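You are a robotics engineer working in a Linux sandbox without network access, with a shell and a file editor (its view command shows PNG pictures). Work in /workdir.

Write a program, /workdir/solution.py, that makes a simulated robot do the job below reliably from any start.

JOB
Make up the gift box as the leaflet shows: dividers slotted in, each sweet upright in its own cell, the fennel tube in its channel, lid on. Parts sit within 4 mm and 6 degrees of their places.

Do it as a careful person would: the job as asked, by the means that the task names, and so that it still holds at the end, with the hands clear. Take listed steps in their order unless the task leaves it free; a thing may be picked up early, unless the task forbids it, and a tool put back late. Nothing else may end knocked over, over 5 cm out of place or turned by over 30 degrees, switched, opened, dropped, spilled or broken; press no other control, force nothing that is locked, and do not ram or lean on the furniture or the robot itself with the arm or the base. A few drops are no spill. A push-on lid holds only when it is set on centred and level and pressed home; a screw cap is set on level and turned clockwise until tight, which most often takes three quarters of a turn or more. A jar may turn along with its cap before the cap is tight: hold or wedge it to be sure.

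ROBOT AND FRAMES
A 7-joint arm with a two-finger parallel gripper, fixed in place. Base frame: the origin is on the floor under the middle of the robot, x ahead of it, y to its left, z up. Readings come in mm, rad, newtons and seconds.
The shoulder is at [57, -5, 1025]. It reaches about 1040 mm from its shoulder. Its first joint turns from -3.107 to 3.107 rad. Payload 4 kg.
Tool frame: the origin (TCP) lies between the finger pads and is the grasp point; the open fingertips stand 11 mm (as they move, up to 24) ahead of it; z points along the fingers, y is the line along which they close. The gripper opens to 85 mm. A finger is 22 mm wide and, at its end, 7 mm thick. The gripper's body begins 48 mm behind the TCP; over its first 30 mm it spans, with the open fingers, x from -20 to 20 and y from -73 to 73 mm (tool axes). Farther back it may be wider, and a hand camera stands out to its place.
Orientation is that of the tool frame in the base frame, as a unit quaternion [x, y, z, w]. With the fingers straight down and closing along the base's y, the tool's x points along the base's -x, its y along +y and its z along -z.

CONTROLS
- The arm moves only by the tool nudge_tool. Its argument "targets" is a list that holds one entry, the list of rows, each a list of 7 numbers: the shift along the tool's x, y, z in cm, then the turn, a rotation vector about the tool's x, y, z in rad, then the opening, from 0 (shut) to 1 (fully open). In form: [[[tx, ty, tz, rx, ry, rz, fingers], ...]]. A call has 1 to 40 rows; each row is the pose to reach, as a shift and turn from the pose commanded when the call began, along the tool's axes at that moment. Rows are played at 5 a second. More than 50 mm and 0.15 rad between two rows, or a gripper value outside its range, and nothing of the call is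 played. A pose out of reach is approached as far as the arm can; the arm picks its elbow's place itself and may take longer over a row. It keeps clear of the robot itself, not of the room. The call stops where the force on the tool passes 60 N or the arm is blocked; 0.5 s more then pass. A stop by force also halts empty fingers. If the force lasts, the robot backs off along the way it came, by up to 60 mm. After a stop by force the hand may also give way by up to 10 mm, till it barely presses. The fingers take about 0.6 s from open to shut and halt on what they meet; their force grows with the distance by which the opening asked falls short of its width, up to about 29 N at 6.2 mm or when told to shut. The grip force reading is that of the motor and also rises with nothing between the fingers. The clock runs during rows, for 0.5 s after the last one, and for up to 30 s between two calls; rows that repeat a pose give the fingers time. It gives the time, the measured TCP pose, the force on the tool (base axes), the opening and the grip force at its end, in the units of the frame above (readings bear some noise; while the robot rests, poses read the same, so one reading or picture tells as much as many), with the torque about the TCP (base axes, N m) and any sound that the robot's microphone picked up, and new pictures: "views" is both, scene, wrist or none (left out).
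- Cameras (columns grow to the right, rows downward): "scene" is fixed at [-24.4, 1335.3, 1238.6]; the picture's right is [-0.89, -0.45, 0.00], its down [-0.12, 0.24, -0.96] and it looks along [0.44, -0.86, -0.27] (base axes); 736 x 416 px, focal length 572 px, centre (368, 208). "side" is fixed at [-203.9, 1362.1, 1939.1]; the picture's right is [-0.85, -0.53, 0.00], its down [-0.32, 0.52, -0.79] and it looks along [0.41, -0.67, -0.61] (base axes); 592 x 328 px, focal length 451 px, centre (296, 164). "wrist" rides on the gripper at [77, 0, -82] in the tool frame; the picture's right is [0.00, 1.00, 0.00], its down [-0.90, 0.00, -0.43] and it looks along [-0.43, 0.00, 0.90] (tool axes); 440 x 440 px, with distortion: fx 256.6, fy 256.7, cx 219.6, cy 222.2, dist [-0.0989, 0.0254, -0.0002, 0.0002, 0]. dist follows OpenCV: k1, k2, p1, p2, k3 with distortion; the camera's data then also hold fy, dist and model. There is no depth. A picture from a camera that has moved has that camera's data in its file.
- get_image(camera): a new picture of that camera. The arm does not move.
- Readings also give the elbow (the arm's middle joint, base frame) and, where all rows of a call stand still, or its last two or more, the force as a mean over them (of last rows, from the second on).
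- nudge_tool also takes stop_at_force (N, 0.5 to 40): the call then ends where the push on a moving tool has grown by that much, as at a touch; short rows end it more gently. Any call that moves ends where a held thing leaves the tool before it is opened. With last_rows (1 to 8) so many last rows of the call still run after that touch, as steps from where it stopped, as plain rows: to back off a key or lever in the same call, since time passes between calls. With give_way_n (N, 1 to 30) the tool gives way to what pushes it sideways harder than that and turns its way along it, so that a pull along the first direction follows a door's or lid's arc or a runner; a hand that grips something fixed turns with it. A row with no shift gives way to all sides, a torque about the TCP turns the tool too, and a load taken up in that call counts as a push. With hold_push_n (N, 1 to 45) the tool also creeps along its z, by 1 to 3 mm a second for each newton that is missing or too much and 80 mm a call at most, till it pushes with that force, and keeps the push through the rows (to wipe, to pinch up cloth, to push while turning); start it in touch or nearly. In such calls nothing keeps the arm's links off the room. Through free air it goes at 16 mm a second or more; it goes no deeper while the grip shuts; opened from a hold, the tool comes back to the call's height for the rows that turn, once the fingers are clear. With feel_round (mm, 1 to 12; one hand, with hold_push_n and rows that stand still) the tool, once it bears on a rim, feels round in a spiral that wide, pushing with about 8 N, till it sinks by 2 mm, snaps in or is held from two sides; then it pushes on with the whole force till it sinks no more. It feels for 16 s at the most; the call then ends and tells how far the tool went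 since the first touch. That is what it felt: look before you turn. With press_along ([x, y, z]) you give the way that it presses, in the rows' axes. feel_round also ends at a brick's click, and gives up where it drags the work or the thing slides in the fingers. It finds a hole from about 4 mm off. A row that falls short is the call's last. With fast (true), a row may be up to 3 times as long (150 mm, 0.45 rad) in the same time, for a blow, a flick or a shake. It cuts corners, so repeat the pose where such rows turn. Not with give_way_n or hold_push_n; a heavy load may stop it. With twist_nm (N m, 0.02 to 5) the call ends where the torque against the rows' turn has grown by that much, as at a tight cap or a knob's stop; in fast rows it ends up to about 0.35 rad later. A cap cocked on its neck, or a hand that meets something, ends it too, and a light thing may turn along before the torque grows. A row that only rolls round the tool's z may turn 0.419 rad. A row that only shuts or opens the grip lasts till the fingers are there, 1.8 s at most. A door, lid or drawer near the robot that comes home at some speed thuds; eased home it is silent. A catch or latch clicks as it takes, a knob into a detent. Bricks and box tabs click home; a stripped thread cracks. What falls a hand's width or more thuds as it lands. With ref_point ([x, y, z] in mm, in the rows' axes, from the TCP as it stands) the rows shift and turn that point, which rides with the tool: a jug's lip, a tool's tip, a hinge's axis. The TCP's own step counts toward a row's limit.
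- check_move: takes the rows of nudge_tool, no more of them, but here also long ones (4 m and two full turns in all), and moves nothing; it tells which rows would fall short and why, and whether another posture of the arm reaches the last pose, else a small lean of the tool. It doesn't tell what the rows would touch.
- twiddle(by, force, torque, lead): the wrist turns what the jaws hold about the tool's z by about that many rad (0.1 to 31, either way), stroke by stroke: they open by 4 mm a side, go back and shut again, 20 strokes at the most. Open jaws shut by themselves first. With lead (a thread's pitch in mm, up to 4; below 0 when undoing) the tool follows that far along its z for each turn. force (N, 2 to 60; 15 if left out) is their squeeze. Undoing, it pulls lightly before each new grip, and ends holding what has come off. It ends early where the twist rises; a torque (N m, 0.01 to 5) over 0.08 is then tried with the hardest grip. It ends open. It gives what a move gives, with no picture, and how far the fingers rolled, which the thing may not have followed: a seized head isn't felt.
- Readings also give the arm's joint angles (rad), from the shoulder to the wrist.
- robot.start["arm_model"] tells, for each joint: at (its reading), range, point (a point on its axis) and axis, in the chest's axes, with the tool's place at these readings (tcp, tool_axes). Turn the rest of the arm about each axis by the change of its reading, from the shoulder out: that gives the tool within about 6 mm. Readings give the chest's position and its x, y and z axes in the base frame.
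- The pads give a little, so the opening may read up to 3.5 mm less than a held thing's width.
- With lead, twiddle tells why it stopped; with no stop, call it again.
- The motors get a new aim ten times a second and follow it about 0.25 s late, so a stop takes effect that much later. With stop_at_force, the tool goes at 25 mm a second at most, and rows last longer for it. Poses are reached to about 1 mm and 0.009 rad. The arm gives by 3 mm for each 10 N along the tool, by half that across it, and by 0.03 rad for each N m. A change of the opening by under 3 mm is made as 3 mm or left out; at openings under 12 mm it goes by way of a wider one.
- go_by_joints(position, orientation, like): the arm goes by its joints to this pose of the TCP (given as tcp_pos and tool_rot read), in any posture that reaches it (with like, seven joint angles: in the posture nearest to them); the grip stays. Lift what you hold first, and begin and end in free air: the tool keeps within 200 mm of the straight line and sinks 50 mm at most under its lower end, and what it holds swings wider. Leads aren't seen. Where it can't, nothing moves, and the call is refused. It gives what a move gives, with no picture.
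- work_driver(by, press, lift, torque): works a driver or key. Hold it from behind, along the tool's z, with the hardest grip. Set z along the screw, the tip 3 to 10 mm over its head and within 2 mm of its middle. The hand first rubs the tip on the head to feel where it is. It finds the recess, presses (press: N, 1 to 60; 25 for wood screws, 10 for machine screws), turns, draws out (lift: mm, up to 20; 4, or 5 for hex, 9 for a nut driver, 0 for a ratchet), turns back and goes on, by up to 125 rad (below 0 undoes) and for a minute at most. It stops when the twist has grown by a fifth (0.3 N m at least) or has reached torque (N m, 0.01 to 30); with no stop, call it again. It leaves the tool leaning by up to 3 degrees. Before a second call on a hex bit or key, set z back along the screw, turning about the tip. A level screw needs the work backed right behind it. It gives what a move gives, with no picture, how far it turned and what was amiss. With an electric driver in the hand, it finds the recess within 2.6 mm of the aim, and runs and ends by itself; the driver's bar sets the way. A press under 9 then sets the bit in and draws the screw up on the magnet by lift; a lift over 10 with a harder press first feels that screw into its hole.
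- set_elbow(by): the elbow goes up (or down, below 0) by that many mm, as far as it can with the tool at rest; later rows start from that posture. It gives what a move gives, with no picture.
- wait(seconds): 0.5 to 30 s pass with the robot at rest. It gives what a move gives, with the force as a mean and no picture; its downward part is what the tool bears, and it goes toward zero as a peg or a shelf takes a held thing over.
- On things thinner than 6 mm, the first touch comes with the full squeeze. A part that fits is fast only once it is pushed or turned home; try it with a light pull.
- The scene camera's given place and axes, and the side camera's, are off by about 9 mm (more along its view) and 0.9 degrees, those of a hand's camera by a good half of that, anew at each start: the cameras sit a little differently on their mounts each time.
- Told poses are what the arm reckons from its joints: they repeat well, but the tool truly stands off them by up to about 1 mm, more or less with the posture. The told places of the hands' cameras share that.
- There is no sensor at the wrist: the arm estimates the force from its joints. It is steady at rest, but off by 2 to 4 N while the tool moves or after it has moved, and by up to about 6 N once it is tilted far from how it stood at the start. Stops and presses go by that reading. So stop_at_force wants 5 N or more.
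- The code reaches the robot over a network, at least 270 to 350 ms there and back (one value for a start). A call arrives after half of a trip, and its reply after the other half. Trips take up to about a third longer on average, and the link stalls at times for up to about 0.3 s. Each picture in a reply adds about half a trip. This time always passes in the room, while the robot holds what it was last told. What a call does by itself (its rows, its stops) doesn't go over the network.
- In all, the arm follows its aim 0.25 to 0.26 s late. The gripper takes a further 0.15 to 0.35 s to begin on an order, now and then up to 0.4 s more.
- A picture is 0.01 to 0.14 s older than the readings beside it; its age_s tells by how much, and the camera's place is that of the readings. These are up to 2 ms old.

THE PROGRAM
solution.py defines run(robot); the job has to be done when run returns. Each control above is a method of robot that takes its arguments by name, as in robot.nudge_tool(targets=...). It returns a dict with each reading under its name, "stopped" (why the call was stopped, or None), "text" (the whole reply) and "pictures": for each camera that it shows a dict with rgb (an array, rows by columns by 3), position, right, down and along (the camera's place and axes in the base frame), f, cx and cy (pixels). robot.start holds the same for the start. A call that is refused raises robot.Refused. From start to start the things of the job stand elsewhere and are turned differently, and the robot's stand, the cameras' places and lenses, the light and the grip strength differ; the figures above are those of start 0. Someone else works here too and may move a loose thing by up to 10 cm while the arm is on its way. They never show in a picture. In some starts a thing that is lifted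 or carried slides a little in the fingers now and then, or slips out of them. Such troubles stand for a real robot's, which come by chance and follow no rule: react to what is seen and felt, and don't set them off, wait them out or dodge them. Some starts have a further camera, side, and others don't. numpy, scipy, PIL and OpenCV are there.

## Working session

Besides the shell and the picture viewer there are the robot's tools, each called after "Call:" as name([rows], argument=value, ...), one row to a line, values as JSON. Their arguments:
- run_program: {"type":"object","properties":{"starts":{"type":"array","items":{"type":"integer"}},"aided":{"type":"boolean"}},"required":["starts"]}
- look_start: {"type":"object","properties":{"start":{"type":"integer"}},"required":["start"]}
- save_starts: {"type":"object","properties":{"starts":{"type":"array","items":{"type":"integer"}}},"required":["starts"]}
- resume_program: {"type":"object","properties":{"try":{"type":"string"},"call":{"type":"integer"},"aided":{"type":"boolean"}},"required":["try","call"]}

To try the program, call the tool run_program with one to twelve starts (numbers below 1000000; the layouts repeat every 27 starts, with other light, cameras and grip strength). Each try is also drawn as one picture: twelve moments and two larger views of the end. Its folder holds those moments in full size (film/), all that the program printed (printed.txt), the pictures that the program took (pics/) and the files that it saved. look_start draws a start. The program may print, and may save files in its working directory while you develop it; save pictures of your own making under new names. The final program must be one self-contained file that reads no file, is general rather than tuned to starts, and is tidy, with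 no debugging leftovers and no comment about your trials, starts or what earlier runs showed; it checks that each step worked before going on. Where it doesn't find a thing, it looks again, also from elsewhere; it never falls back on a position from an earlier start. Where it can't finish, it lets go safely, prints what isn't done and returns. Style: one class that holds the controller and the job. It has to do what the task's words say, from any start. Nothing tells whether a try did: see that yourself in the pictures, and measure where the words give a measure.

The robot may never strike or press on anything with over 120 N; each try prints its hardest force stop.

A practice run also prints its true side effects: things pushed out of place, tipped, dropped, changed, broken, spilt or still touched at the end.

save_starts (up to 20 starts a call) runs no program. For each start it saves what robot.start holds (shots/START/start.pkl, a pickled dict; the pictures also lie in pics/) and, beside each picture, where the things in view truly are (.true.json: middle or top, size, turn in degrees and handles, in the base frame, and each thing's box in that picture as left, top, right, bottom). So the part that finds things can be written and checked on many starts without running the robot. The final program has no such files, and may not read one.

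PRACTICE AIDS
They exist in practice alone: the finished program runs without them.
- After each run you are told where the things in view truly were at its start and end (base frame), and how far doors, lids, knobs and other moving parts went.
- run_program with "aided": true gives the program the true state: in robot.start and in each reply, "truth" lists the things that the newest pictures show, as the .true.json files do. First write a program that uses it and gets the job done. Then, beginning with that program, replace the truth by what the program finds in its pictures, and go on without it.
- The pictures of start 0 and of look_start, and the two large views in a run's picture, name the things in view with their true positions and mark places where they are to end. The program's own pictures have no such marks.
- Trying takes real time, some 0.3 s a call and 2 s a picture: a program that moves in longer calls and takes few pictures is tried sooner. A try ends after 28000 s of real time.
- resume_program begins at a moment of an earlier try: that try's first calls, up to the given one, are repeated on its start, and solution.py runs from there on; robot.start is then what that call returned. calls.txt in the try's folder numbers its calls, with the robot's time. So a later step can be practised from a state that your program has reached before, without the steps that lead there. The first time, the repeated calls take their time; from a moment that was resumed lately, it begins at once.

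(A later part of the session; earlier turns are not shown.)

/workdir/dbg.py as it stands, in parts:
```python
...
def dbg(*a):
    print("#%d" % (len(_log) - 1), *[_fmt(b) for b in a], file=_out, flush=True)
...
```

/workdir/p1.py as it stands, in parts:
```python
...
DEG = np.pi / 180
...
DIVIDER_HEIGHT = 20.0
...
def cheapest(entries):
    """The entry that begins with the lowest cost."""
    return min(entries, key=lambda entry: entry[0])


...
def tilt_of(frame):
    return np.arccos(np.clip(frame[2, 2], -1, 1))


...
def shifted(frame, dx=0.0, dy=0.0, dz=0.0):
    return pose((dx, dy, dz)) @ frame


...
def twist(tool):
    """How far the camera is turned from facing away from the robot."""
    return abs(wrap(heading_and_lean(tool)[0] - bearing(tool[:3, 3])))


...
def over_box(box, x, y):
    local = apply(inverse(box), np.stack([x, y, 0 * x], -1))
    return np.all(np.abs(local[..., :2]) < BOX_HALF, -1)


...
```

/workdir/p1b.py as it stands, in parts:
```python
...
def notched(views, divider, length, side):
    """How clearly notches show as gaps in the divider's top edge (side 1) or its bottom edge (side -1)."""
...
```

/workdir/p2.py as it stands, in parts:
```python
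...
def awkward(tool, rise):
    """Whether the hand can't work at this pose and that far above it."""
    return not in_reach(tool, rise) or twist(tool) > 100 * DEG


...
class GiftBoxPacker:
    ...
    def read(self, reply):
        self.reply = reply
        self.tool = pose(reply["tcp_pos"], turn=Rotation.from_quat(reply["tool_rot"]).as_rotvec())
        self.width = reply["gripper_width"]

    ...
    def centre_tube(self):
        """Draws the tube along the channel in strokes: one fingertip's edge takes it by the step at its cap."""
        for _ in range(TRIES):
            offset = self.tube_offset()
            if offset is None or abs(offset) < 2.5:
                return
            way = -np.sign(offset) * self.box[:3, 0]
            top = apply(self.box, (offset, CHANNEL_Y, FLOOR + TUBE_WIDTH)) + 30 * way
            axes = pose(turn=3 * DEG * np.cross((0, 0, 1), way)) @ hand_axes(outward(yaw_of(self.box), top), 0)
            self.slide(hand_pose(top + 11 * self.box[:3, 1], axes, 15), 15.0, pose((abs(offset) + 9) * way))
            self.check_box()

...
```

```bash
cd /workdir && sed -i 's/pose((abs(offset) + 9) \* way))/pose((abs(offset) + 14) * way))/' p2.py && sed -n 372,860p p2.py
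```

```text
    def in_box(self, number):
        _, x, y, yaw = DIVIDERS[number]
        return self.box @ pose((x, y, GRID_TOP), yaw)

    def divider_is_in(self, number):
        """Whether a divider shows in its place and is home. One that has only dropped in is pressed with a finger."""
        top = self.in_box(number)
        if not shows_divider(self.box_view, top, DIVIDERS[number][0]):
            return False
        if number not in self.seated:
            touch = hand_pose(top[:3, 3], hand_axes(outward(yaw_of(top), top[:3, 3]), 15 * DEG), 0)
            touch = shifted(touch, dz=headroom(touch, 0, self.box_blocks))
            self.travel(shifted(touch, dz=28), opening=0.0)
            if self.lower(shifted(touch, dz=-6), 10, 2.0) < 6 + 1.5:
                self.seated.add(number)
            self.rise(25)
        return number in self.seated

    def take_divider(self, top, length):
        """Lifts a divider that should stand with the middle of its top edge at a pose, which is the load's frame."""
        heading = outward(yaw_of(top), top[:3, 3])
        top, self.last_seen["divider"] = pose(top[:3, 3], heading), top[:3, 3]
        view = self.look_over(top[:3, 3], 160, heading, 15 * DEG, back=-12)
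        trace = trace_divider(view, top, length)
        dbg("  trace", trace and (trace.ends, trace.share, apply(inverse(top), trace.pose[:3, 3])))  # DBG
        if trace is None or None in trace.ends or abs(trace.ends[1] - trace.ends[0] - length) > 5:
            return False
        top, self.white = trace.pose @ pose((np.mean(trace.ends), 0, 0)), trace.colour
        dbg("  notches", length, notched([view], shifted(top, dz=-DIVIDER_HEIGHT / 2), length, 1))  # DBG
        if (notched([view], shifted(top, dz=-DIVIDER_HEIGHT / 2), length, 1) > 0.12) != (length == LONG):
            return False
        grasp = hand_pose(apply(top, (1, 0, -9)), hand_axes(yaw_of(top), 15 * DEG), CARD)
        grasp = shifted(grasp, dz=headroom(grasp, CARD, [], floor=BOARD + 0.5))
        self.move(shifted(grasp, dz=22), opening=13.0)
        if self.lower(grasp) > 7:
            return False
        self.grip(0.0)
        return self.lift("divider", top, divider_outline(length), BOARD + 65 - top[2, 3])

    def see_held_divider(self, view, length):
        """Corrects the divider's pose in the hand from the half of it that shows."""
        expected = view.tool @ self.load.held
        trace = trace_divider(unmasked(view), expected, length, 4.0, start=20.0)
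        dbg("  held", trace and (apply(inverse(expected), trace.pose[:3, 3]), wrap(yaw_of(trace.pose) - yaw_of(expected)) / DEG, trace.ends, trace.share))  # DBG
        if trace is not None:
            along = 0.0 if trace.ends[1] is None else trace.ends[1] - length / 2
            self.load.held = inverse(view.tool) @ trace.pose @ pose((along, 0, 0))

    def carry_divider(self, number):
        def seat(held):
            top = self.in_box(number)
            return pose(top[:3, 3], outward(yaw_of(top), top[:3, 3])) @ inverse(held)

        # Carried crosswise, a divider that slips lies on top of the rack and doesn't jam between its rows.
        length, top = DIVIDERS[number][0], self.aim @ self.load.held
        turn = np.copysign(35 * DEG, wrap(heading_and_lean(seat(self.load.held))[0] - heading_and_lean(self.aim)[0]))
        self.move(shifted(top @ pose(yaw=turn) @ inverse(self.load.held), dz=TRAVEL_HEIGHT - self.aim[2, 3]))
        for _ in range(3):
            view = self.hover(seat, CARRY_HEIGHT, self.travel)
            if view is None:
                return
            before = seat(self.load.held)
            self.see_held_divider(view, length)
            box = self.box_in(view, 2.0)
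            self.box = self.box if box is None else box
            if apart(before, seat(self.load.held)) < 0.6:
                break
        held = self.load.held
        top = seat(held) @ held
        # Off its seat, the divider's ends pass the rim with room to spare.
        if length == LONG:
            askew = top @ pose(yaw=-12 * DEG * np.sign(wrap(yaw_of(top) - bearing(top[:3, 3]))))
        else:
            askew = pose(3 * self.box[:3, 1]) @ top
        self.move(shifted(askew, dz=37) @ inverse(held))
        offsets = [aside * top[:3, 1] for aside in (0, 0.9, -0.9, 1.8, -1.8)]
        if self.lower(shifted(askew, dz=24) @ inverse(held), 8) < 2 and self.feel_home(seat(held), 24, 12, offsets):
            self.let_go(13.0)
            self.seated.add(number)
        elif self.put_back():
            self.spares.append((inverse(self.rack) @ self.lifted.origin, length))

    def slot_divider(self, number):
        """Slots in a divider. One that isn't where it should stand is fetched first, unless the others hem it in."""
        length = DIVIDERS[number][0]
        needed = sum(other == length for other, *_ in DIVIDERS[number:])
        if sum(other == length for _, other in self.spares) < needed:
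            self.rescue_divider(number)
        index = next((index for index, (_, other) in enumerate(self.spares) if other == length), None)
        if index is not None and self.take_divider(self.rack @ self.spares.pop(index)[0], length):
            self.carry_divider(number)
        self.check_box()

    # ------------------------------------------------------------ a divider that has fallen

    def other_dividers(self, number):
        """Top and length of the dividers that are in the box already or stand ready."""
        return ([(self.in_box(other), DIVIDERS[other][0]) for other in range(number)]
                + [(self.rack @ top, length) for top, length in self.spares])

    def divider_blocks(self, number):
        """What the hand has to clear: the box and its channel, the board, the rack's pegs and the other dividers."""
        return [*box_blocks(self.box, FLOOR),
                (self.box @ pose((0, CHANNEL_WALL_Y, GRID_TOP)), (BOX_HALF[0], CARD / 2)),
                (self.rack @ pose((0, 100, 0)), (BOARD_SIDE + 4, 104 - BOARD_END)),
                *((self.rack @ pose((side * 46, 0, 12)), (6, 57)) for side in (-1, 1)),
                *((top, (length / 2, CARD / 2)) for top, length in self.other_dividers(number))]

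    def board_edge(self):
        """A frame at the foot of the board's side that faces the robot, with y into the board."""
        sides = [self.rack @ pose((side * BOARD_SIDE, -5, BENCH - BOARD), side * np.pi / 2) for side in (-1, 1)]
        return min(sides, key=lambda edge: np.linalg.norm(edge[:3, 3] - SHOULDER))

    def see_fallen_divider(self, number):
        """The pose of the middle of a divider that lies anyhow between the rack and the box, or None."""
        def without_others(view):
            view = altered(view, rgb=view.rgb * 200 / self.white, free=view.free.copy())
            for top, size in self.other_dividers(number):
                hide(view, apply(top, divider_outline(size) * [1, 0.7, 0.25]))
            return view

        def search(view, *_):
            spots = [*np.linspace(apply(self.rack, (0, 45, 0)), self.box[:3, 3], 4), self.board_edge()[:3, 3]]
            return best_of(search_fallen_divider(without_others(view), spot, 75, length) for spot in spots)

        length = DIVIDERS[number][0]
        view, guess = self.find("divider", search, 0.15)
        heading = outward(yaw_of(guess), guess[:3, 3], np.pi / 2)
        across = pose(guess[:3, 3], outward(yaw_of(guess), guess[:3, 3]))
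        views = [self.look_over(apply(across, (0, aside, 0)), 215, heading, back=28) for aside in (-90, 0, 90)]
        score, divider = fit_divider([without_others(each) for each in views], guess, view.camera[:3, 3], length)
        dbg("  fallen divider", score, divider[:3, 3], Rotation.from_matrix(divider[:3, :3]).as_euler("ZYX") / DEG, fit_divider.notches)  # DBG
        return divider if score > 0.05 else None

    def edge_pose(self, held):
        """The tool's pose that sets a divider down at the board's edge.

        One that is held by its faces stands there, or falls flat if it is upside down.
        One that is held by its edges lies a little more than half over the edge, so that it tips.
        """
        if abs(held[1, 1]) < 0.95:
            place = pose((0, -2.5, BOARD - BENCH + 2), turn=(-np.pi / 2, 0, 0))
        elif held[2, 2] < 0:
            place = pose((0, -BESIDE_BOARD, 10))
        else:
            place = pose((0, -BESIDE_BOARD - 10, 10), turn=(210 * DEG, 0, 0))
        tools = (self.board_edge() @ place @ pose(yaw=half) @ inverse(held) for half in (0, np.pi))
        return min(tools, key=lambda tool: 10 * tool[2, 2] + twist(tool))

    def plan_divider_grasp(self, divider, length, blocks, failed):
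        """The grasp that reaches best past both sides of a divider: how far it does, its pose and its opening."""
        section = corners([0], (-CARD / 2, CARD / 2), (-DIVIDER_HEIGHT / 2, DIVIDER_HEIGHT / 2))
        way = divider[:3, 0] * [1, 1, abs(divider[2, 0]) > 2 * DEG]
        choices = []
        for half, roll in product((0, np.pi), np.arange(-24, 25, 8) * DEG):
            square = lengthwise(divider[:3, 3], way) @ hand_axes(half, 0, roll)
            _, across, deep = apply(inverse(square) @ divider, section).T
            width = round(np.ptp(across))
            touched = [deep[side * across > (side * across).max() - 1.5].min() for side in (-1, 1)]
            depth = deep.min() + 10 if width < 9 else deep.max() + 4
            skew = abs(np.sin(2 * np.arccos(abs(square[:3, 1] @ divider[:3, 1]))))
            for along, pitch, play in product(np.linspace(-1, 1, 11) * (length / 2 - 10), range(-12, 37, 12), (5, 10)):
                tool = square @ hand_pose((along, 0, depth), pose(turn=(0, pitch * DEG, 0)), width)
                lean = heading_and_lean(tool)[1]
                if not in_reach(tool, 50) or self.near_leaflet(tool, lean @ tool[:3, 1]) or twist(tool) > 135 * DEG:
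                    continue
                over = room_to_grip(tool, width + play, 0, blocks, floor=BENCH)
                past = depth - over + 0.12 * abs(pitch) - np.array(touched)
                cost = 3 * np.sum(np.maximum(4 - past, 0)) + 0.3 * over + 3 * skew + 3 * (play < 10) + abs(along) / 20
                cost += 8 * np.linalg.norm(lean) + abs(pitch) / 12 + np.exp(3 * (twist(tool) - 110 * DEG))
                cost += 4 * sum(apart(tool, other) < 20 for other in failed)
                choices.append((cost, past.min(), shifted(tool, dz=over), width + play))
                if cost <= min(choice[0] for choice in choices): best = (cost, 0, width + play, along, pitch, roll / DEG, past.min(), twist(tool) / DEG)  # DBG
        if not choices:
            raise RuntimeError("a divider has fallen out of reach")
        dbg("  divider plan", best)  # DBG
        return cheapest(choices)[1:]

    def fetch_divider(self, divider, length, blocks, grasp, opening):
        """Takes a fallen divider to the board's edge. False if the fingers don't get hold of it."""
        self.travel(grasp @ pose((0, 0, -45)), opening=opening)
        self.lower(grasp, 5.0, 2.0)
        # The fingers shut in stages, so as not to buckle it if they have it by its edges.
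        for stage in (DIVIDER_HEIGHT - 2.5, DIVIDER_HEIGHT - 5.5, 0.0):
            if stage < opening - 3:
                self.grip(stage)
                if self.width > stage + 1 and self.reply["finger_force"] > 3:
                    break
        dbg("  gripped", self.width, self.reply["finger_force"])  # DBG
        if self.opening == 0 and self.width > CARD + 1:
            self.let_go(opening)
            return False
        held = inverse(self.tool) @ divider
        held[1, 3] = 0
        if self.opening == 0:
            skew = wrap(np.arctan2(held[1, 2], held[1, 1]), np.pi)
            held = shifted(held, dz=(np.cos(skew) - 1) * DIVIDER_HEIGHT / 2) @ pose(turn=(skew, 0, 0))
        if not self.lift("divider", self.tool @ held, divider_shape(length).points, BENCH + 85 - divider[2, 3]):
            return False
        goal = self.edge_pose(held)
        goal = shifted(goal, dz=headroom(goal, self.width + 4, blocks, floor=BENCH))
        self.move(shifted(goal, dz=75), step=25.0)
        self.move(shifted(goal, dz=15), step=20.0)
        if self.load:
            self.lower(goal, 5.0)
            self.last_seen["divider"] = self.board_edge()[:3, 3]
            self.let_go(self.width + 6)
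        return True

    def drag_divider(self, divider, length, blocks):
        """Draws a divider to where the fingers have more room."""
        level = lengthwise(divider[:3, 3], divider[:3, 0])
        changes = [pose(level[:3, :2] @ shift) for shift in ((0, -11), (0, 11), (-70, 0), (70, 0))]
        change = max(changes, key=lambda each: min(2, self.plan_divider_grasp(each @ divider, length, blocks, [])[0])
                     - (apart(each @ divider, self.box) + apart(each @ divider, divider)) / 60)
        axes = hand_axes(outward(yaw_of(level), level[:3, 3]), 12 * DEG)
        self.slide(hand_pose(apply(level, (0, 0, CARD / 2 + 2)), axes, 0), 0.0, change)

    def push_upright(self, edge):
        """Pushes the foot of a divider that leans on the board's edge till it stands against it."""
        start, end, back = (hand_pose(apply(edge, (0, -11 - gap, 0)), hand_axes(yaw_of(edge) + np.pi / 2, 0), 0)
                            for gap in (22, CARD, 10))
        self.travel(shifted(start, dz=25), opening=0.0)
        self.lower(start, 5.0)
        self.play(self.path([end, end, back], 1.5), pressing=True)
        dbg("  pushed", self.reply["ft_force"], self.reply["stopped"])  # DBG
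        self.rise(35)

    def rescue_divider(self, number):
        """Stands a divider that has fallen up beside the board."""
        length, failed = DIVIDERS[number][0], []
        for _ in range(2 * TRIES):
            self.check_rack()
            self.check_box()
            divider = self.see_fallen_divider(number)
            if divider is None:
                self.last_seen.pop("divider")
                self.survey()
                continue
            place = inverse(self.board_edge()) @ divider
            along, off, up = place[:3, 3]
            at_edge = abs(place[0, 0]) > 0.995 and abs(along) < 45 and off < 3 and up < 14
            if at_edge and place[2, 2] > 0.9:
                top = pose((*divider[:2, 3], BENCH + DIVIDER_HEIGHT), yaw_of(divider))
                self.spares.insert(0, (inverse(self.rack) @ top, length))
                return
            if at_edge and off > -8 and place[1, 2] > 0.3:
                self.push_upright(self.board_edge() @ pose((along, 0, 0)))
                continue
            blocks = self.divider_blocks(number)
            past, grasp, opening = self.plan_divider_grasp(divider, length, blocks, failed)
            if past > -1 and len(failed) < 2:
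                # Where they barely reach past it, the fingertips go down till they touch what it lies on.
                grasp = shifted(grasp, dz=-4 * (past < 4))
                failed = [] if self.fetch_divider(divider, length, blocks, grasp, opening) else failed + [grasp]
            elif any(other == length for _, other in self.spares) and up > 8 and not over_box(self.box, *divider[:2, 3]):
                return
            else:
                self.drag_divider(divider, length, blocks)
                failed = []

    # ------------------------------------------------------------ the sweets

    def sweet_in_cell(self, kind, cell):
        """The pose of the sweet that stands in a cell, in that cell's frame, or None."""
        place = self.box @ pose((*cell, FLOOR))
        sweet = refine_sweet(self.box_view, kind, place[:3, 3])
        if sweet is None or shows_cup(self.box_view, kind, place):
            return None
        yaw = wrap(yaw_of(sweet) - yaw_of(place), np.pi / 2) if kind == "barfi" else 0.0
        return pose(apply(inverse(place), sweet[:3, 3]), yaw)

    def sweet_is_in(self, kind, cell, within=3.7, turn=5.5 * DEG):
        sweet = self.sweet_in_cell(kind, cell)
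        dbg("  sweet?", kind, cell, None if sweet is None else (sweet[:2, 3], yaw_of(sweet) / DEG, refine_sweet.body))  # DBG
        return sweet is not None and np.linalg.norm(sweet[:2, 3]) < within and abs(yaw_of(sweet)) < turn

    def loose_sweets(self, view, kind, centre, radius):
        return [(score, sweet) for score, sweet in search_sweets(view, kind, centre, radius)
                if score > SWEET_SCORE and not over_box(self.box, sweet[0, 3], sweet[1, 3])]

    def set_down_pose(self, cell, held):
        """The best pose to let a held sweet go at, and its cost: mostly the height that the sweet has to drop."""
        choices = []
        for quarter in range(4):
            tool = self.box @ pose((*cell, FLOOR), quarter * np.pi / 2) @ inverse(held)
            drop = headroom(tool, SWEET_WIDTH + 4, self.box_blocks)
            choices.append((drop + twist(tool) + 100 * awkward(tool, 45), shifted(tool, dz=drop)))
        return cheapest(choices)

    def plan_sweet_grasp(self, sweet, kind, cell, others):
        """The grasp that keeps the fingers off the other sweets and suits the cell."""
        choices = []
        for pitch in np.array([12, 18, 24, 30]) * DEG:
            held = inverse(hand_pose((0, 0, SWEET_GRIPPED_AT), hand_axes(0, pitch), SWEET_WIDTH))
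            cost = self.set_down_pose(cell, held)[0]
            for turn in np.arange(0, 360, 90 if kind == "barfi" else 15) * DEG:
                turned = sweet @ pose(yaw=turn)
                tool = turned @ inverse(held)
                tips = apply(tool, finger_outline(44)[:200])
                gap = min((np.linalg.norm((tips - other)[:, :2], axis=1).min() - SWEET_WIDTH / 2
                           for other in others), default=99)
                choices.append((cost + 2 * twist(tool) + 3 * max(0, 8 - gap) + 100 * awkward(tool, 45), tool, turned))
        return cheapest(choices)[1:]

    def take_sweet(self, kind, cell):
        """Lifts a loose sweet. The load's frame is the middle of its underside."""
        def search(view, centre, radius):
            return best_of([(0.0, pose(centre)), *self.loose_sweets(view, kind, centre, radius)])

        wide, sweet = self.find(kind, search, SWEET_SCORE)
        view = self.look_over(sweet[:3, 3], 185, pitch=15 * DEG)
        sweet = refine_sweet(view, kind, np.r_[sweet[:2, 3], ground_at(view, sweet[:3, 3])])
        if sweet is None:
            dbg("  GONE")  # DBG
            return False
        self.left_standing = []
        for picture, radius in ((view, 80), (wide, 240)):
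            for each in SWEET_SEEN_AT:
                known = [sweet] + [other for _, other in self.left_standing]
                self.left_standing += [(each, new) for _, new in self.loose_sweets(picture, each, sweet[:3, 3], radius)
                                       if min(apart(new, other) for other in known) > 20]
        others = [other[:3, 3] for _, other in self.left_standing]
        grasp, sweet = self.plan_sweet_grasp(sweet, kind, cell, others)
        dbg("sweet", kind, sweet[:3, 3], len(others), np.array(heading_and_lean(grasp)[0]) / DEG, np.linalg.norm(heading_and_lean(grasp)[1]) / DEG, refine_sweet.body, search(view, sweet[:3, 3], 10)[0])  # DBG
        view = self.move(shifted(grasp, dz=24), opening=44.0, look=True)
        seen = refine_sweet(unmasked(view), kind, sweet[:3, 3], shaded=True)
        dbg("  there", None if seen is None else (apply(inverse(sweet), seen[:3, 3])[:2], refine_sweet.body))  # DBG
        if seen is None or apart(seen, sweet) > 4 or self.lower(grasp) > 2:
            return False
        if not self.grip_softly(self.sweet_grips[kind], SWEET_WIDTH - 5):
            return False
        self.sweet_grips[kind] = self.opening + (self.reply["finger_force"] - 4.2) / 12
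        sweet = pose(apply(self.tool @ inverse(grasp), sweet[:3, 3]), yaw_of(sweet))
        return self.lift(kind, sweet, corners((-19, 19), (-19, 19), (0, SWEET_HEIGHT)), CARRY_HEIGHT - sweet[2, 3])

    def carry_sweet(self, kind, cell):
        def release(held):
            return self.set_down_pose(cell, held)[1]

        view = self.take_sweet(kind, cell) and self.hover(release, CARRY_HEIGHT, self.move)
        if not view:
            return
        expected = view.tool @ self.load.held
        seen = refine_sweet(unmasked(view), kind, expected[:3, 3], shaded=True)
        dbg("  held", None if seen is None else (apply(inverse(expected), seen[:3, 3])[:2], refine_sweet.body), self.width, self.reply["finger_force"])  # DBG
        if seen is not None:
            # Small offsets are partly the picture's own error; across the fingers there can't be a large one.
            along, across, _ = apply(inverse(expected), seen[:3, 3])
            along = along if abs(along) > 3.5 else 0.4 * along
            self.load.held = self.load.held @ pose((along, np.clip(0.8 * across, -1, 1), 0))
            self.move(shifted(self.aim, *(release(self.load.held) - self.aim)[:2, 3], dz=-8))
        if self.load and self.lower(release(self.load.held)) < 2:
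            self.let_go(SWEET_WIDTH + 4)
            self.served.add(cell)
        self.put_back()

    def centre_sweet(self, kind, cell):
        """Draws a sweet that stands off the middle of its cell there."""
        for _ in range(3):
            sweet = self.sweet_in_cell(kind, cell)
            if sweet is None or self.sweet_is_in(kind, cell, 2.4, 4 * DEG):
                return
            goal = self.box @ pose((*cell, FLOOR + SWEET_HEIGHT))
            top = goal @ sweet
            axes = (hand_axes(bearing(top[:3, 3]) + np.pi / 2, 0, roll) for roll in ROLLS)
            touch = min((hand_pose(top[:3, 3], each, 0) for each in axes),
                        key=lambda tool: 100 * (not in_reach(tool, 25)) + tool[2, 2])
            self.slide(touch, 0.0, goal @ pose(-0.2 * sweet[:3, 3]) @ inverse(top))
            self.check_box()

    def cell_is_filled(self, kind, cell):
        """Whether the sweet stands in its cell. Where one that should be there doesn't show, looks again."""
        if cell in self.served and self.sweet_in_cell(kind, cell) is None:
            self.check_box()
            if self.sweet_in_cell(kind, cell) is None:
                self.box_view = self.look_over(apply(self.box, (*cell, GRID_TOP)), 170)
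        return self.sweet_in_cell(kind, cell) is not None

    def place_sweet(self, kind, cell):
        if not self.cell_is_filled(kind, cell):
            self.lifted = None
            self.carry_sweet(kind, cell)
            self.check_box()
            if self.lifted and not self.cell_is_filled(kind, cell):
                self.rescue_sweet(kind, self.lifted)
        self.centre_sweet(kind, cell)

    # ------------------------------------------------------------ a sweet that has fallen

    def boxed_sweets(self):
        """Kind and pose of each sweet that stands in its cell."""
        cells = [(kind, self.box @ pose((*cell, FLOOR)), self.sweet_in_cell(kind, cell)) for kind, cell in CELLS]
        return [(kind, place @ sweet) for kind, place, sweet in cells if sweet is not None]

    def see_fallen_sweet(self, kind, near, standing):
        """The pose of the middle of a sweet that lies anyhow round a point, or None."""
        def fit(point, radius):
            views = self.look_round(point)
            for view in views:
                for other, sweet in standing:
                    if other == kind:
                        hide(view, apply(sweet, 1.15 * sweet_shape(kind).points + [0, 0, SWEET_HEIGHT / 2]))
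            return fit_sweet(views, kind, point, radius)

        best = (0.2, None)
        for shift in SEARCH_SHIFTS:
            score, sweet = fit(near + shift, 75)
            dbg("  fallen?", score, sweet[:3, 3], tilt_of(sweet) / DEG)  # DBG
            if score > 0.12:
                score, sweet = fit(sweet[:3, 3], 20)
                dbg("  fallen", score, sweet[:3, 3], tilt_of(sweet) / DEG)  # DBG
                best = best_of([best, (score, sweet)])
            if best[0] > 0.35:
                break
        return best[1]

    def plan_fallen_grasp(self, sweet, shape, others, failed):
        """The grasp and opening that reach deepest past what stands round, and let the hand turn the sweet upright."""
        middle, ways = sweet[:3, 3], [(7, 0, 0)]
        if over_box(self.box, *middle[:2]) and middle[2] < BENCH + GRID_TOP + 4:
            # In a cell, a finger may edge in between the sweet and the box's wall.
            cell = min((apply(self.box, (*cell, 0)) for _, cell in CELLS), key=lambda at: np.hypot(*(at - middle)[:2]))
            middle = np.r_[cell[:2], middle[2]]
            ways += [(0.5, 3.5 * side, roll * side * DEG) for side in (-1, 1) for roll in (-7, 0, 7)]
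        others = [other for other in others if apart(other, sweet) < 130]
        choices = []
        for heading, pitch in product(yaw_of(self.box) + np.arange(0, 360, 10) * DEG, FALLEN_PITCHES):
            for play, aside, roll in ways:
                axes = hand_axes(heading, pitch, roll)
                width = round(np.ptp(apply(sweet, shape.points) @ axes[:3, 1]) + 1)
                tool = hand_pose(middle + apply(axes, (0, aside, 4)), axes, width)
                over = room_to_grip(tool, width + play, width - 6, self.box_blocks, others)
                skew = np.arcsin(min(1.0, abs(axes[:3, 1] @ sweet[:3, 2])))
                left = min(tilt_of(hand_axes(0, end) @ inverse(axes) @ sweet) for end in RIGHTING_PITCHES)
                cost = 2 * over + 10 * np.sin(2 * skew) + 6 * max(left, 0.2) + 0.5 * twist(tool) + abs(aside)
                cost += 12 * sum(abs(axes[:3, 1] @ grasp[:3, 1]) > 0.85 for grasp in failed)
                unfit = not in_reach(tool, 50) or self.near_leaflet(tool, pitch)
                choices.append((cost + 1000 * unfit, shifted(tool, dz=over), width + play, width, over, skew / DEG, pitch / DEG, left / DEG, aside, roll / DEG))
        dbg("  plan", cheapest(choices)[2:])  # DBG
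        return cheapest(choices)[1:4]

    def near_leaflet(self, tool, pitch):
        """Whether the hand would come too close to the leaflet, which leans behind the box."""
        return apart(tool, self.box) < 170 and pitch < (10 * DEG if twist(tool) < 80 * DEG else 0)

    def plan_righting(self, spot, others):
        """The pose that sets the load down on a spot as upright as the hand can."""
        choices = []
        for heading in bearing(spot) + np.arange(-90, 91, 15) * DEG:
            for pitch in RIGHTING_PITCHES:
                sweet = hand_axes(heading, pitch) @ self.load.held
                lowest = apply(sweet, self.load.outline)[:, 2].min()
                tool = pose(spot - [*sweet[:2, 3], lowest - 1]) @ hand_axes(heading, pitch)
                over = headroom(tool, self.width + 8, self.box_blocks, others)
                choices.append((2 * over + 15 * tilt_of(sweet) + twist(tool) + 1000 * awkward(tool, 50), shifted(tool, dz=over), over, pitch / DEG, tilt_of(sweet) / DEG))
        dbg("  righting", cheapest(choices)[2:])  # DBG
        return cheapest(choices)[1]

    def rescue_sweet(self, kind, lost):
        """Stands a sweet that has fallen back on the spot that it came from."""
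        spot, near, shape, failed = lost.origin[:3, 3], lost.last_at, sweet_shape(kind), []
        for _ in range(2 * TRIES):
            self.check_box()
            standing = self.boxed_sweets() + self.left_standing
            dbg("RESCUE", kind, [other for other, _ in standing].count(kind), len(standing), near)  # DBG
            if [other for other, _ in standing].count(kind) >= len(ROWS):
                return
            sweet = self.see_fallen_sweet(kind, near, standing)
            if sweet is None:
                return
            near, others = sweet[:3, 3], [other for _, other in standing]
            if tilt_of(sweet) < 50 * DEG:
                if near[2] < TRAY + 21 and not over_box(self.box, *near[:2]):
                    self.last_seen[kind] = near
                    return
                sweet = pose(near)
            grasp, opening, width = self.plan_fallen_grasp(sweet, shape, others, failed)
            self.travel(shifted(grasp, dz=35), opening=opening)
            gripped = self.lower(grasp) < 4 and self.grip_softly(width - 1, 24)
            if gripped and self.lift(kind, sweet, shape.points, CARRY_HEIGHT + 22 - near[2]):
                load, goal = self.load, self.plan_righting(spot, others)
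                self.move(shifted(goal, dz=CARRY_HEIGHT + 4 - spot[2]), step=25.0)
                if self.load:
                    self.lower(goal)
                    self.let_go(load.width + 8)
                near, failed = load.last_at, []
            else:
                failed.append(grasp)
```

```bash
cd /workdir && cp p2.py p2_v3.py && python3 - <<'E'
s=open('p2.py').read()
def rep(a,b):
    global s
    assert s.count(a)==1,a
    s=s.replace(a,b)
rep('''                choices.append((cost + 1000 * unfit, shifted(tool, dz=over), width + play, width, over, skew / DEG, pitch / DEG, left / DEG, aside, roll / DEG))
        dbg("  plan", cheapest(choices)[2:])  # DBG
        return cheapest(choices)[1:4]''','''                choices.append((cost + 1000 * unfit, shifted(tool, dz=over), width + play, width))
        dbg("  plan", cheapest(choices)[0], cheapest(choices)[2:])  # DBG
        return cheapest(choices)[1:]''')
rep('''                choices.append((2 * over + 15 * tilt_of(sweet) + twist(tool) + 1000 * awkward(tool, 50), shifted(tool, dz=over), over, pitch / DEG, tilt_of(sweet) / DEG))
        dbg("  righting", cheapest(choices)[2:])  # DBG
''','''                cost = 2 * over + 15 * tilt_of(sweet) + twist(tool) + 1000 * awkward(tool, 50)
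                choices.append((cost, shifted(tool, dz=over)))
        dbg("  righting", cheapest(choices)[0])  # DBG
''')
rep('''        dbg("  notches", length, notched([view], shifted(top, dz=-DIVIDER_HEIGHT / 2), length, 1))  # DBG
''','')
rep('''            elif any(other == length for _, other in self.spares) and up > 8 and not over_box(self.box, *divider[:2, 3]):
''','''            elif up > 8 and not over_box(self.box, *divider[:2, 3]) and length in dict(map(reversed, [])):
''') if False else None
rep('''            elif any(other == length for _, other in self.spares) and up > 8 and not over_box(self.box, *divider[:2, 3]):
''','''            elif self.spare_count(length) and up > 8 and not over_box(self.box, *divider[:2, 3]):
''')
rep('''        if sum(other == length for _, other in self.spares) < needed:
''','''        if self.spare_count(length) < needed:
''')
rep('''    def slot_divider(self, number):''','''    def spare_count(self, length):
        return sum(other == length for _, other in self.spares)

    def slot_divider(self, number):''')
open('p2.py','w').write(s)
E
sed -n 75,244p p1.py; sed -n 325,383p p1.py
```

```text
def best_of(entries):
    """The entry that begins with the highest score."""
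    return max(entries, key=lambda entry: entry[0])


def cheapest(entries):
    """The entry that begins with the lowest cost."""
    return min(entries, key=lambda entry: entry[0])


def wrap(angle, period=2 * np.pi):
    return (angle + period / 2) % period - period / 2


def pose(xyz=(0, 0, 0), yaw=0.0, turn=None):
    """A pose from a place and either a yaw or a rotation vector."""
    result = np.eye(4)
    result[:3, :3] = Rotation.from_rotvec([0, 0, yaw] if turn is None else turn).as_matrix()
    result[:3, 3] = xyz
    return result


def inverse(frame):
    return np.linalg.inv(frame)


def apply(frame, points):
    return np.asarray(points, float) @ frame[:3, :3].T + frame[:3, 3]


def yaw_of(frame):
    return np.arctan2(frame[1, 0], frame[0, 0])


def tilt_of(frame):
    return np.arccos(np.clip(frame[2, 2], -1, 1))


def turn_of(frame):
    return Rotation.from_matrix(frame[:3, :3]).as_rotvec()


def shifted(frame, dx=0.0, dy=0.0, dz=0.0):
    return pose((dx, dy, dz)) @ frame


def apart(a, b):
    return np.linalg.norm(a[:3, 3] - b[:3, 3])


def aligned(frame, like, period=np.pi):
    """The frame, turned about its z by whole periods to point most like another."""
    return frame @ pose(yaw=period * np.round(wrap(yaw_of(like) - yaw_of(frame)) / period))


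def lengthwise(point, way):
    """A frame at a point with its x axis along a unit vector and its y axis level."""
    return pose(point, np.arctan2(way[1], way[0])) @ pose(turn=(0, -np.arcsin(way[2]), 0))


def corners(xs, ys, zs):
    return np.array([(x, y, z) for x in xs for y in ys for z in zs], float)


def tip_length(opening):
    """How far the fingertips stand ahead of the TCP; they swing on 57.5 mm links."""
    return np.sqrt(57.5 ** 2 - (opening / 2 - 5.5) ** 2) - 33.0


def bearing(point):
    """The direction from the shoulder to a point."""
    return np.arctan2(point[1] - SHOULDER[1], point[0] - SHOULDER[0])


def outward(yaw, point, period=np.pi):
    """Of the yaws that differ from this one by whole periods, the one that points most away from the robot."""
    return bearing(point) + wrap(yaw - bearing(point), period)


def hand_axes(heading, pitch, roll=0.0):
    """Fingers down and the camera toward the heading; a pitch above 0 turns the fingers that way too."""
    return pose(yaw=heading) @ pose(turn=(np.pi, 0, 0)) @ pose(turn=(0, pitch, 0)) @ pose(turn=(roll, 0, 0))


def hand_pose(tips, axes, opening):
    """The tool's pose with the middle of its fingertips at a point."""
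    return pose(tips) @ axes @ pose((0, 0, -tip_length(opening)))


def heading_and_lean(tool):
    """Splits the tool's orientation into a heading and a lean, a level rotation vector."""
    axis = np.cross([0, 0, -1], tool[:3, 2])
    lean = axis / np.sinc(np.arccos(np.clip(-tool[2, 2], -1, 1)) / np.pi)
    return yaw_of(pose(turn=-lean) @ tool), lean


def stretch(tool):
    return np.linalg.norm(apply(tool, (0, 0, -WRIST_TO_TCP)) - SHOULDER)


def in_reach(tool, rise=0.0):
    return STRETCH[0] <= stretch(tool) and stretch(shifted(tool, dz=rise)) <= STRETCH[1]


def twist(tool):
    """How far the camera is turned from facing away from the robot."""
    return abs(wrap(heading_and_lean(tool)[0] - bearing(tool[:3, 3])))


def eye_pose(point, height, heading, pitch, back=0.0):
    """A tool pose in reach with the camera that high over a point, and that far back from it."""
    eye = np.add(point, [0, 0, height]) - back * pose(yaw=heading)[:3, 0]
    for _ in range(60):
        tool = pose(eye) @ hand_axes(heading, pitch) @ pose(-CAMERA_IN_TOOL)
        if in_reach(tool):
            break
        way = np.sign(stretch(tool) - STRETCH[0])
        pitch = np.clip(pitch + way * DEG, 10 * DEG, 28 * DEG)
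        eye = eye - 4 * way * pose(yaw=bearing(point))[:3, 0]
    return tool


# ---------------------------------------------------------------- pictures

def make_view(picture, mount, tool, opening):
    """A wrist picture with its corrected camera pose and a mask of what the fingers leave free."""
    told = pose(picture["position"])
    axes = np.column_stack([picture["right"], picture["down"], picture["along"]])
    told[:3, :3] = Rotation.from_matrix(axes).as_matrix()
    rgb = np.asarray(picture["rgb"], np.float32)
    view = SimpleNamespace(
        rgb=rgb, told=told, camera=told @ mount, tool=tool,
        lens=np.array([[picture["f"], 0, picture["cx"]],
                       [0, picture.get("fy", picture["f"]), picture["cy"]], [0, 0, 1]]),
        dist=np.array(picture.get("dist", np.zeros(5)), float),
        free=np.zeros(rgb.shape[:2], np.uint8))
    view.free[2:int(0.9 * rgb.shape[0]), 2:-2] = 1
    tip = tip_length(opening)
    for side in (-1, 1):
        inner = side * (opening / 2 - 2)
        hide(view, apply(tool, corners((-13, 13), (inner, inner + side * 17), (tip + 2, tip - 45))))
        hide(view, apply(tool, corners((-20, 20), (inner - side * 8, side * 75), (tip - 47, -48))))
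    return view


def project(view, points):
    local = apply(inverse(view.camera), points)
    depth = np.maximum(local[..., 2], 1.0)
    x, y = local[..., 0] / depth, local[..., 1] / depth
    r2 = np.minimum(x * x + y * y, 2.5)
    k1, k2, p1, p2, k3 = view.dist
    radial = 1 + r2 * (k1 + r2 * (k2 + r2 * k3))
    u = x * radial + 2 * p1 * x * y + p2 * (r2 + 2 * x * x)
    v = y * radial + 2 * p2 * x * y + p1 * (r2 + 2 * y * y)
    return np.stack([u, v], -1) * np.diag(view.lens)[:2] + view.lens[:2, 2]


def altered(view, **changes):
    return SimpleNamespace(**{**vars(view), **changes})


def hide(view, points):
    """Marks the outline of these points as covered."""
    outline = cv2.convexHull(np.clip(project(view, points), -3000, 3000).astype(np.int32))
    cv2.fillConvexPoly(view.free, outline, 0)


def sample(view, points):
    """The colours at a 2-D array of points, and whether each is in free sight."""
    where = np.clip(project(view, points), -3000, 3000).astype(np.float32)
def find_edges(view, frame, edges, span, material=None, chunk=10.0):
    """Looks for a model's straight edges within span of where the frame puts them.

    An edge is (axis, place, z, start, end, side): the line where that axis equals place.
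    With a material, it is where the material ends toward side; without, any step in colour.
    Gives one row per piece found: its ray in the camera's axes, axis, place and z.
    """
    step = max(0.2, span / 16)
    offsets = np.arange(-span - 1.6, span + 1.61, step)
    inside = np.abs(offsets) <= span
    hits = []
    for axis, place, z, start, end, side in edges:
        pieces = max(1, int((end - start) / chunk))
        along = start + (np.arange(pieces * 6) + 0.5) * (end - start) / (pieces * 6)
        points = np.full((len(along), len(offsets), 3), float(z))
        points[..., axis] = place + offsets
        points[..., 1 - axis] = along[:, None]
        colours, seen = sample(view, apply(frame, points))
        profiles = colours.reshape(pieces, 6, -1, 3).mean(1)
        seen = seen.reshape(pieces, -1).all(1)
        if material:
            slope = -side * gaussian_filter1d(likeness(profiles, material), 0.7 / step, 1, order=1) / step
            least = 0.12
        else:
            slope = np.linalg.norm(gaussian_filter1d(profiles, 0.3 / step, 1, order=1), axis=2) / step
            least = 7.0
        for piece in np.flatnonzero(seen):
            i = np.argmax(np.where(inside, slope[piece], -np.inf))
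            before, top, after = slope[piece, i - 1:i + 2]
            if top < least or top < before or top < after:
                continue
            point = points[piece * 6:piece * 6 + 6, i].mean(0)
            point[axis] += step * 0.5 * (before - after) / min(before - 2 * top + after, -1e-9)
            ray = apply(inverse(view.camera) @ frame, point)
            hits.append([*ray / np.linalg.norm(ray), axis, place, z])
    return np.array(hits).reshape(-1, 6)


def edge_errors(camera, frame, hits):
    """How far each piece of edge lies from its line in the model."""
    local = inverse(frame) @ camera
    rays = hits[:, :3] @ local[:3, :3].T
    points = local[:3, 3] + rays * ((hits[:, 5] - local[2, 3]) / rays[:, 2])[:, None]
    return np.where(hits[:, 3] == 0, points[:, 0], points[:, 1]) - hits[:, 4]


def fit_edges(view, frame, hits, tolerance, slack):
    """Moves a frame onto its edges. Slack is the likely error in x, y, z and about these axes."""
    slack = np.asarray(slack, float)

    def moved(change):
        return frame @ pose(change[:3] * slack[:3], turn=change[3:] * slack[3:])

    def errors(change):
        misfit = edge_errors(view.camera, moved(change), hits) / tolerance
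        return np.r_[np.sign(misfit) * np.sqrt(np.log1p(misfit ** 2)), 1.5 * change]

    return moved(least_squares(errors, np.zeros(6)).x)
```

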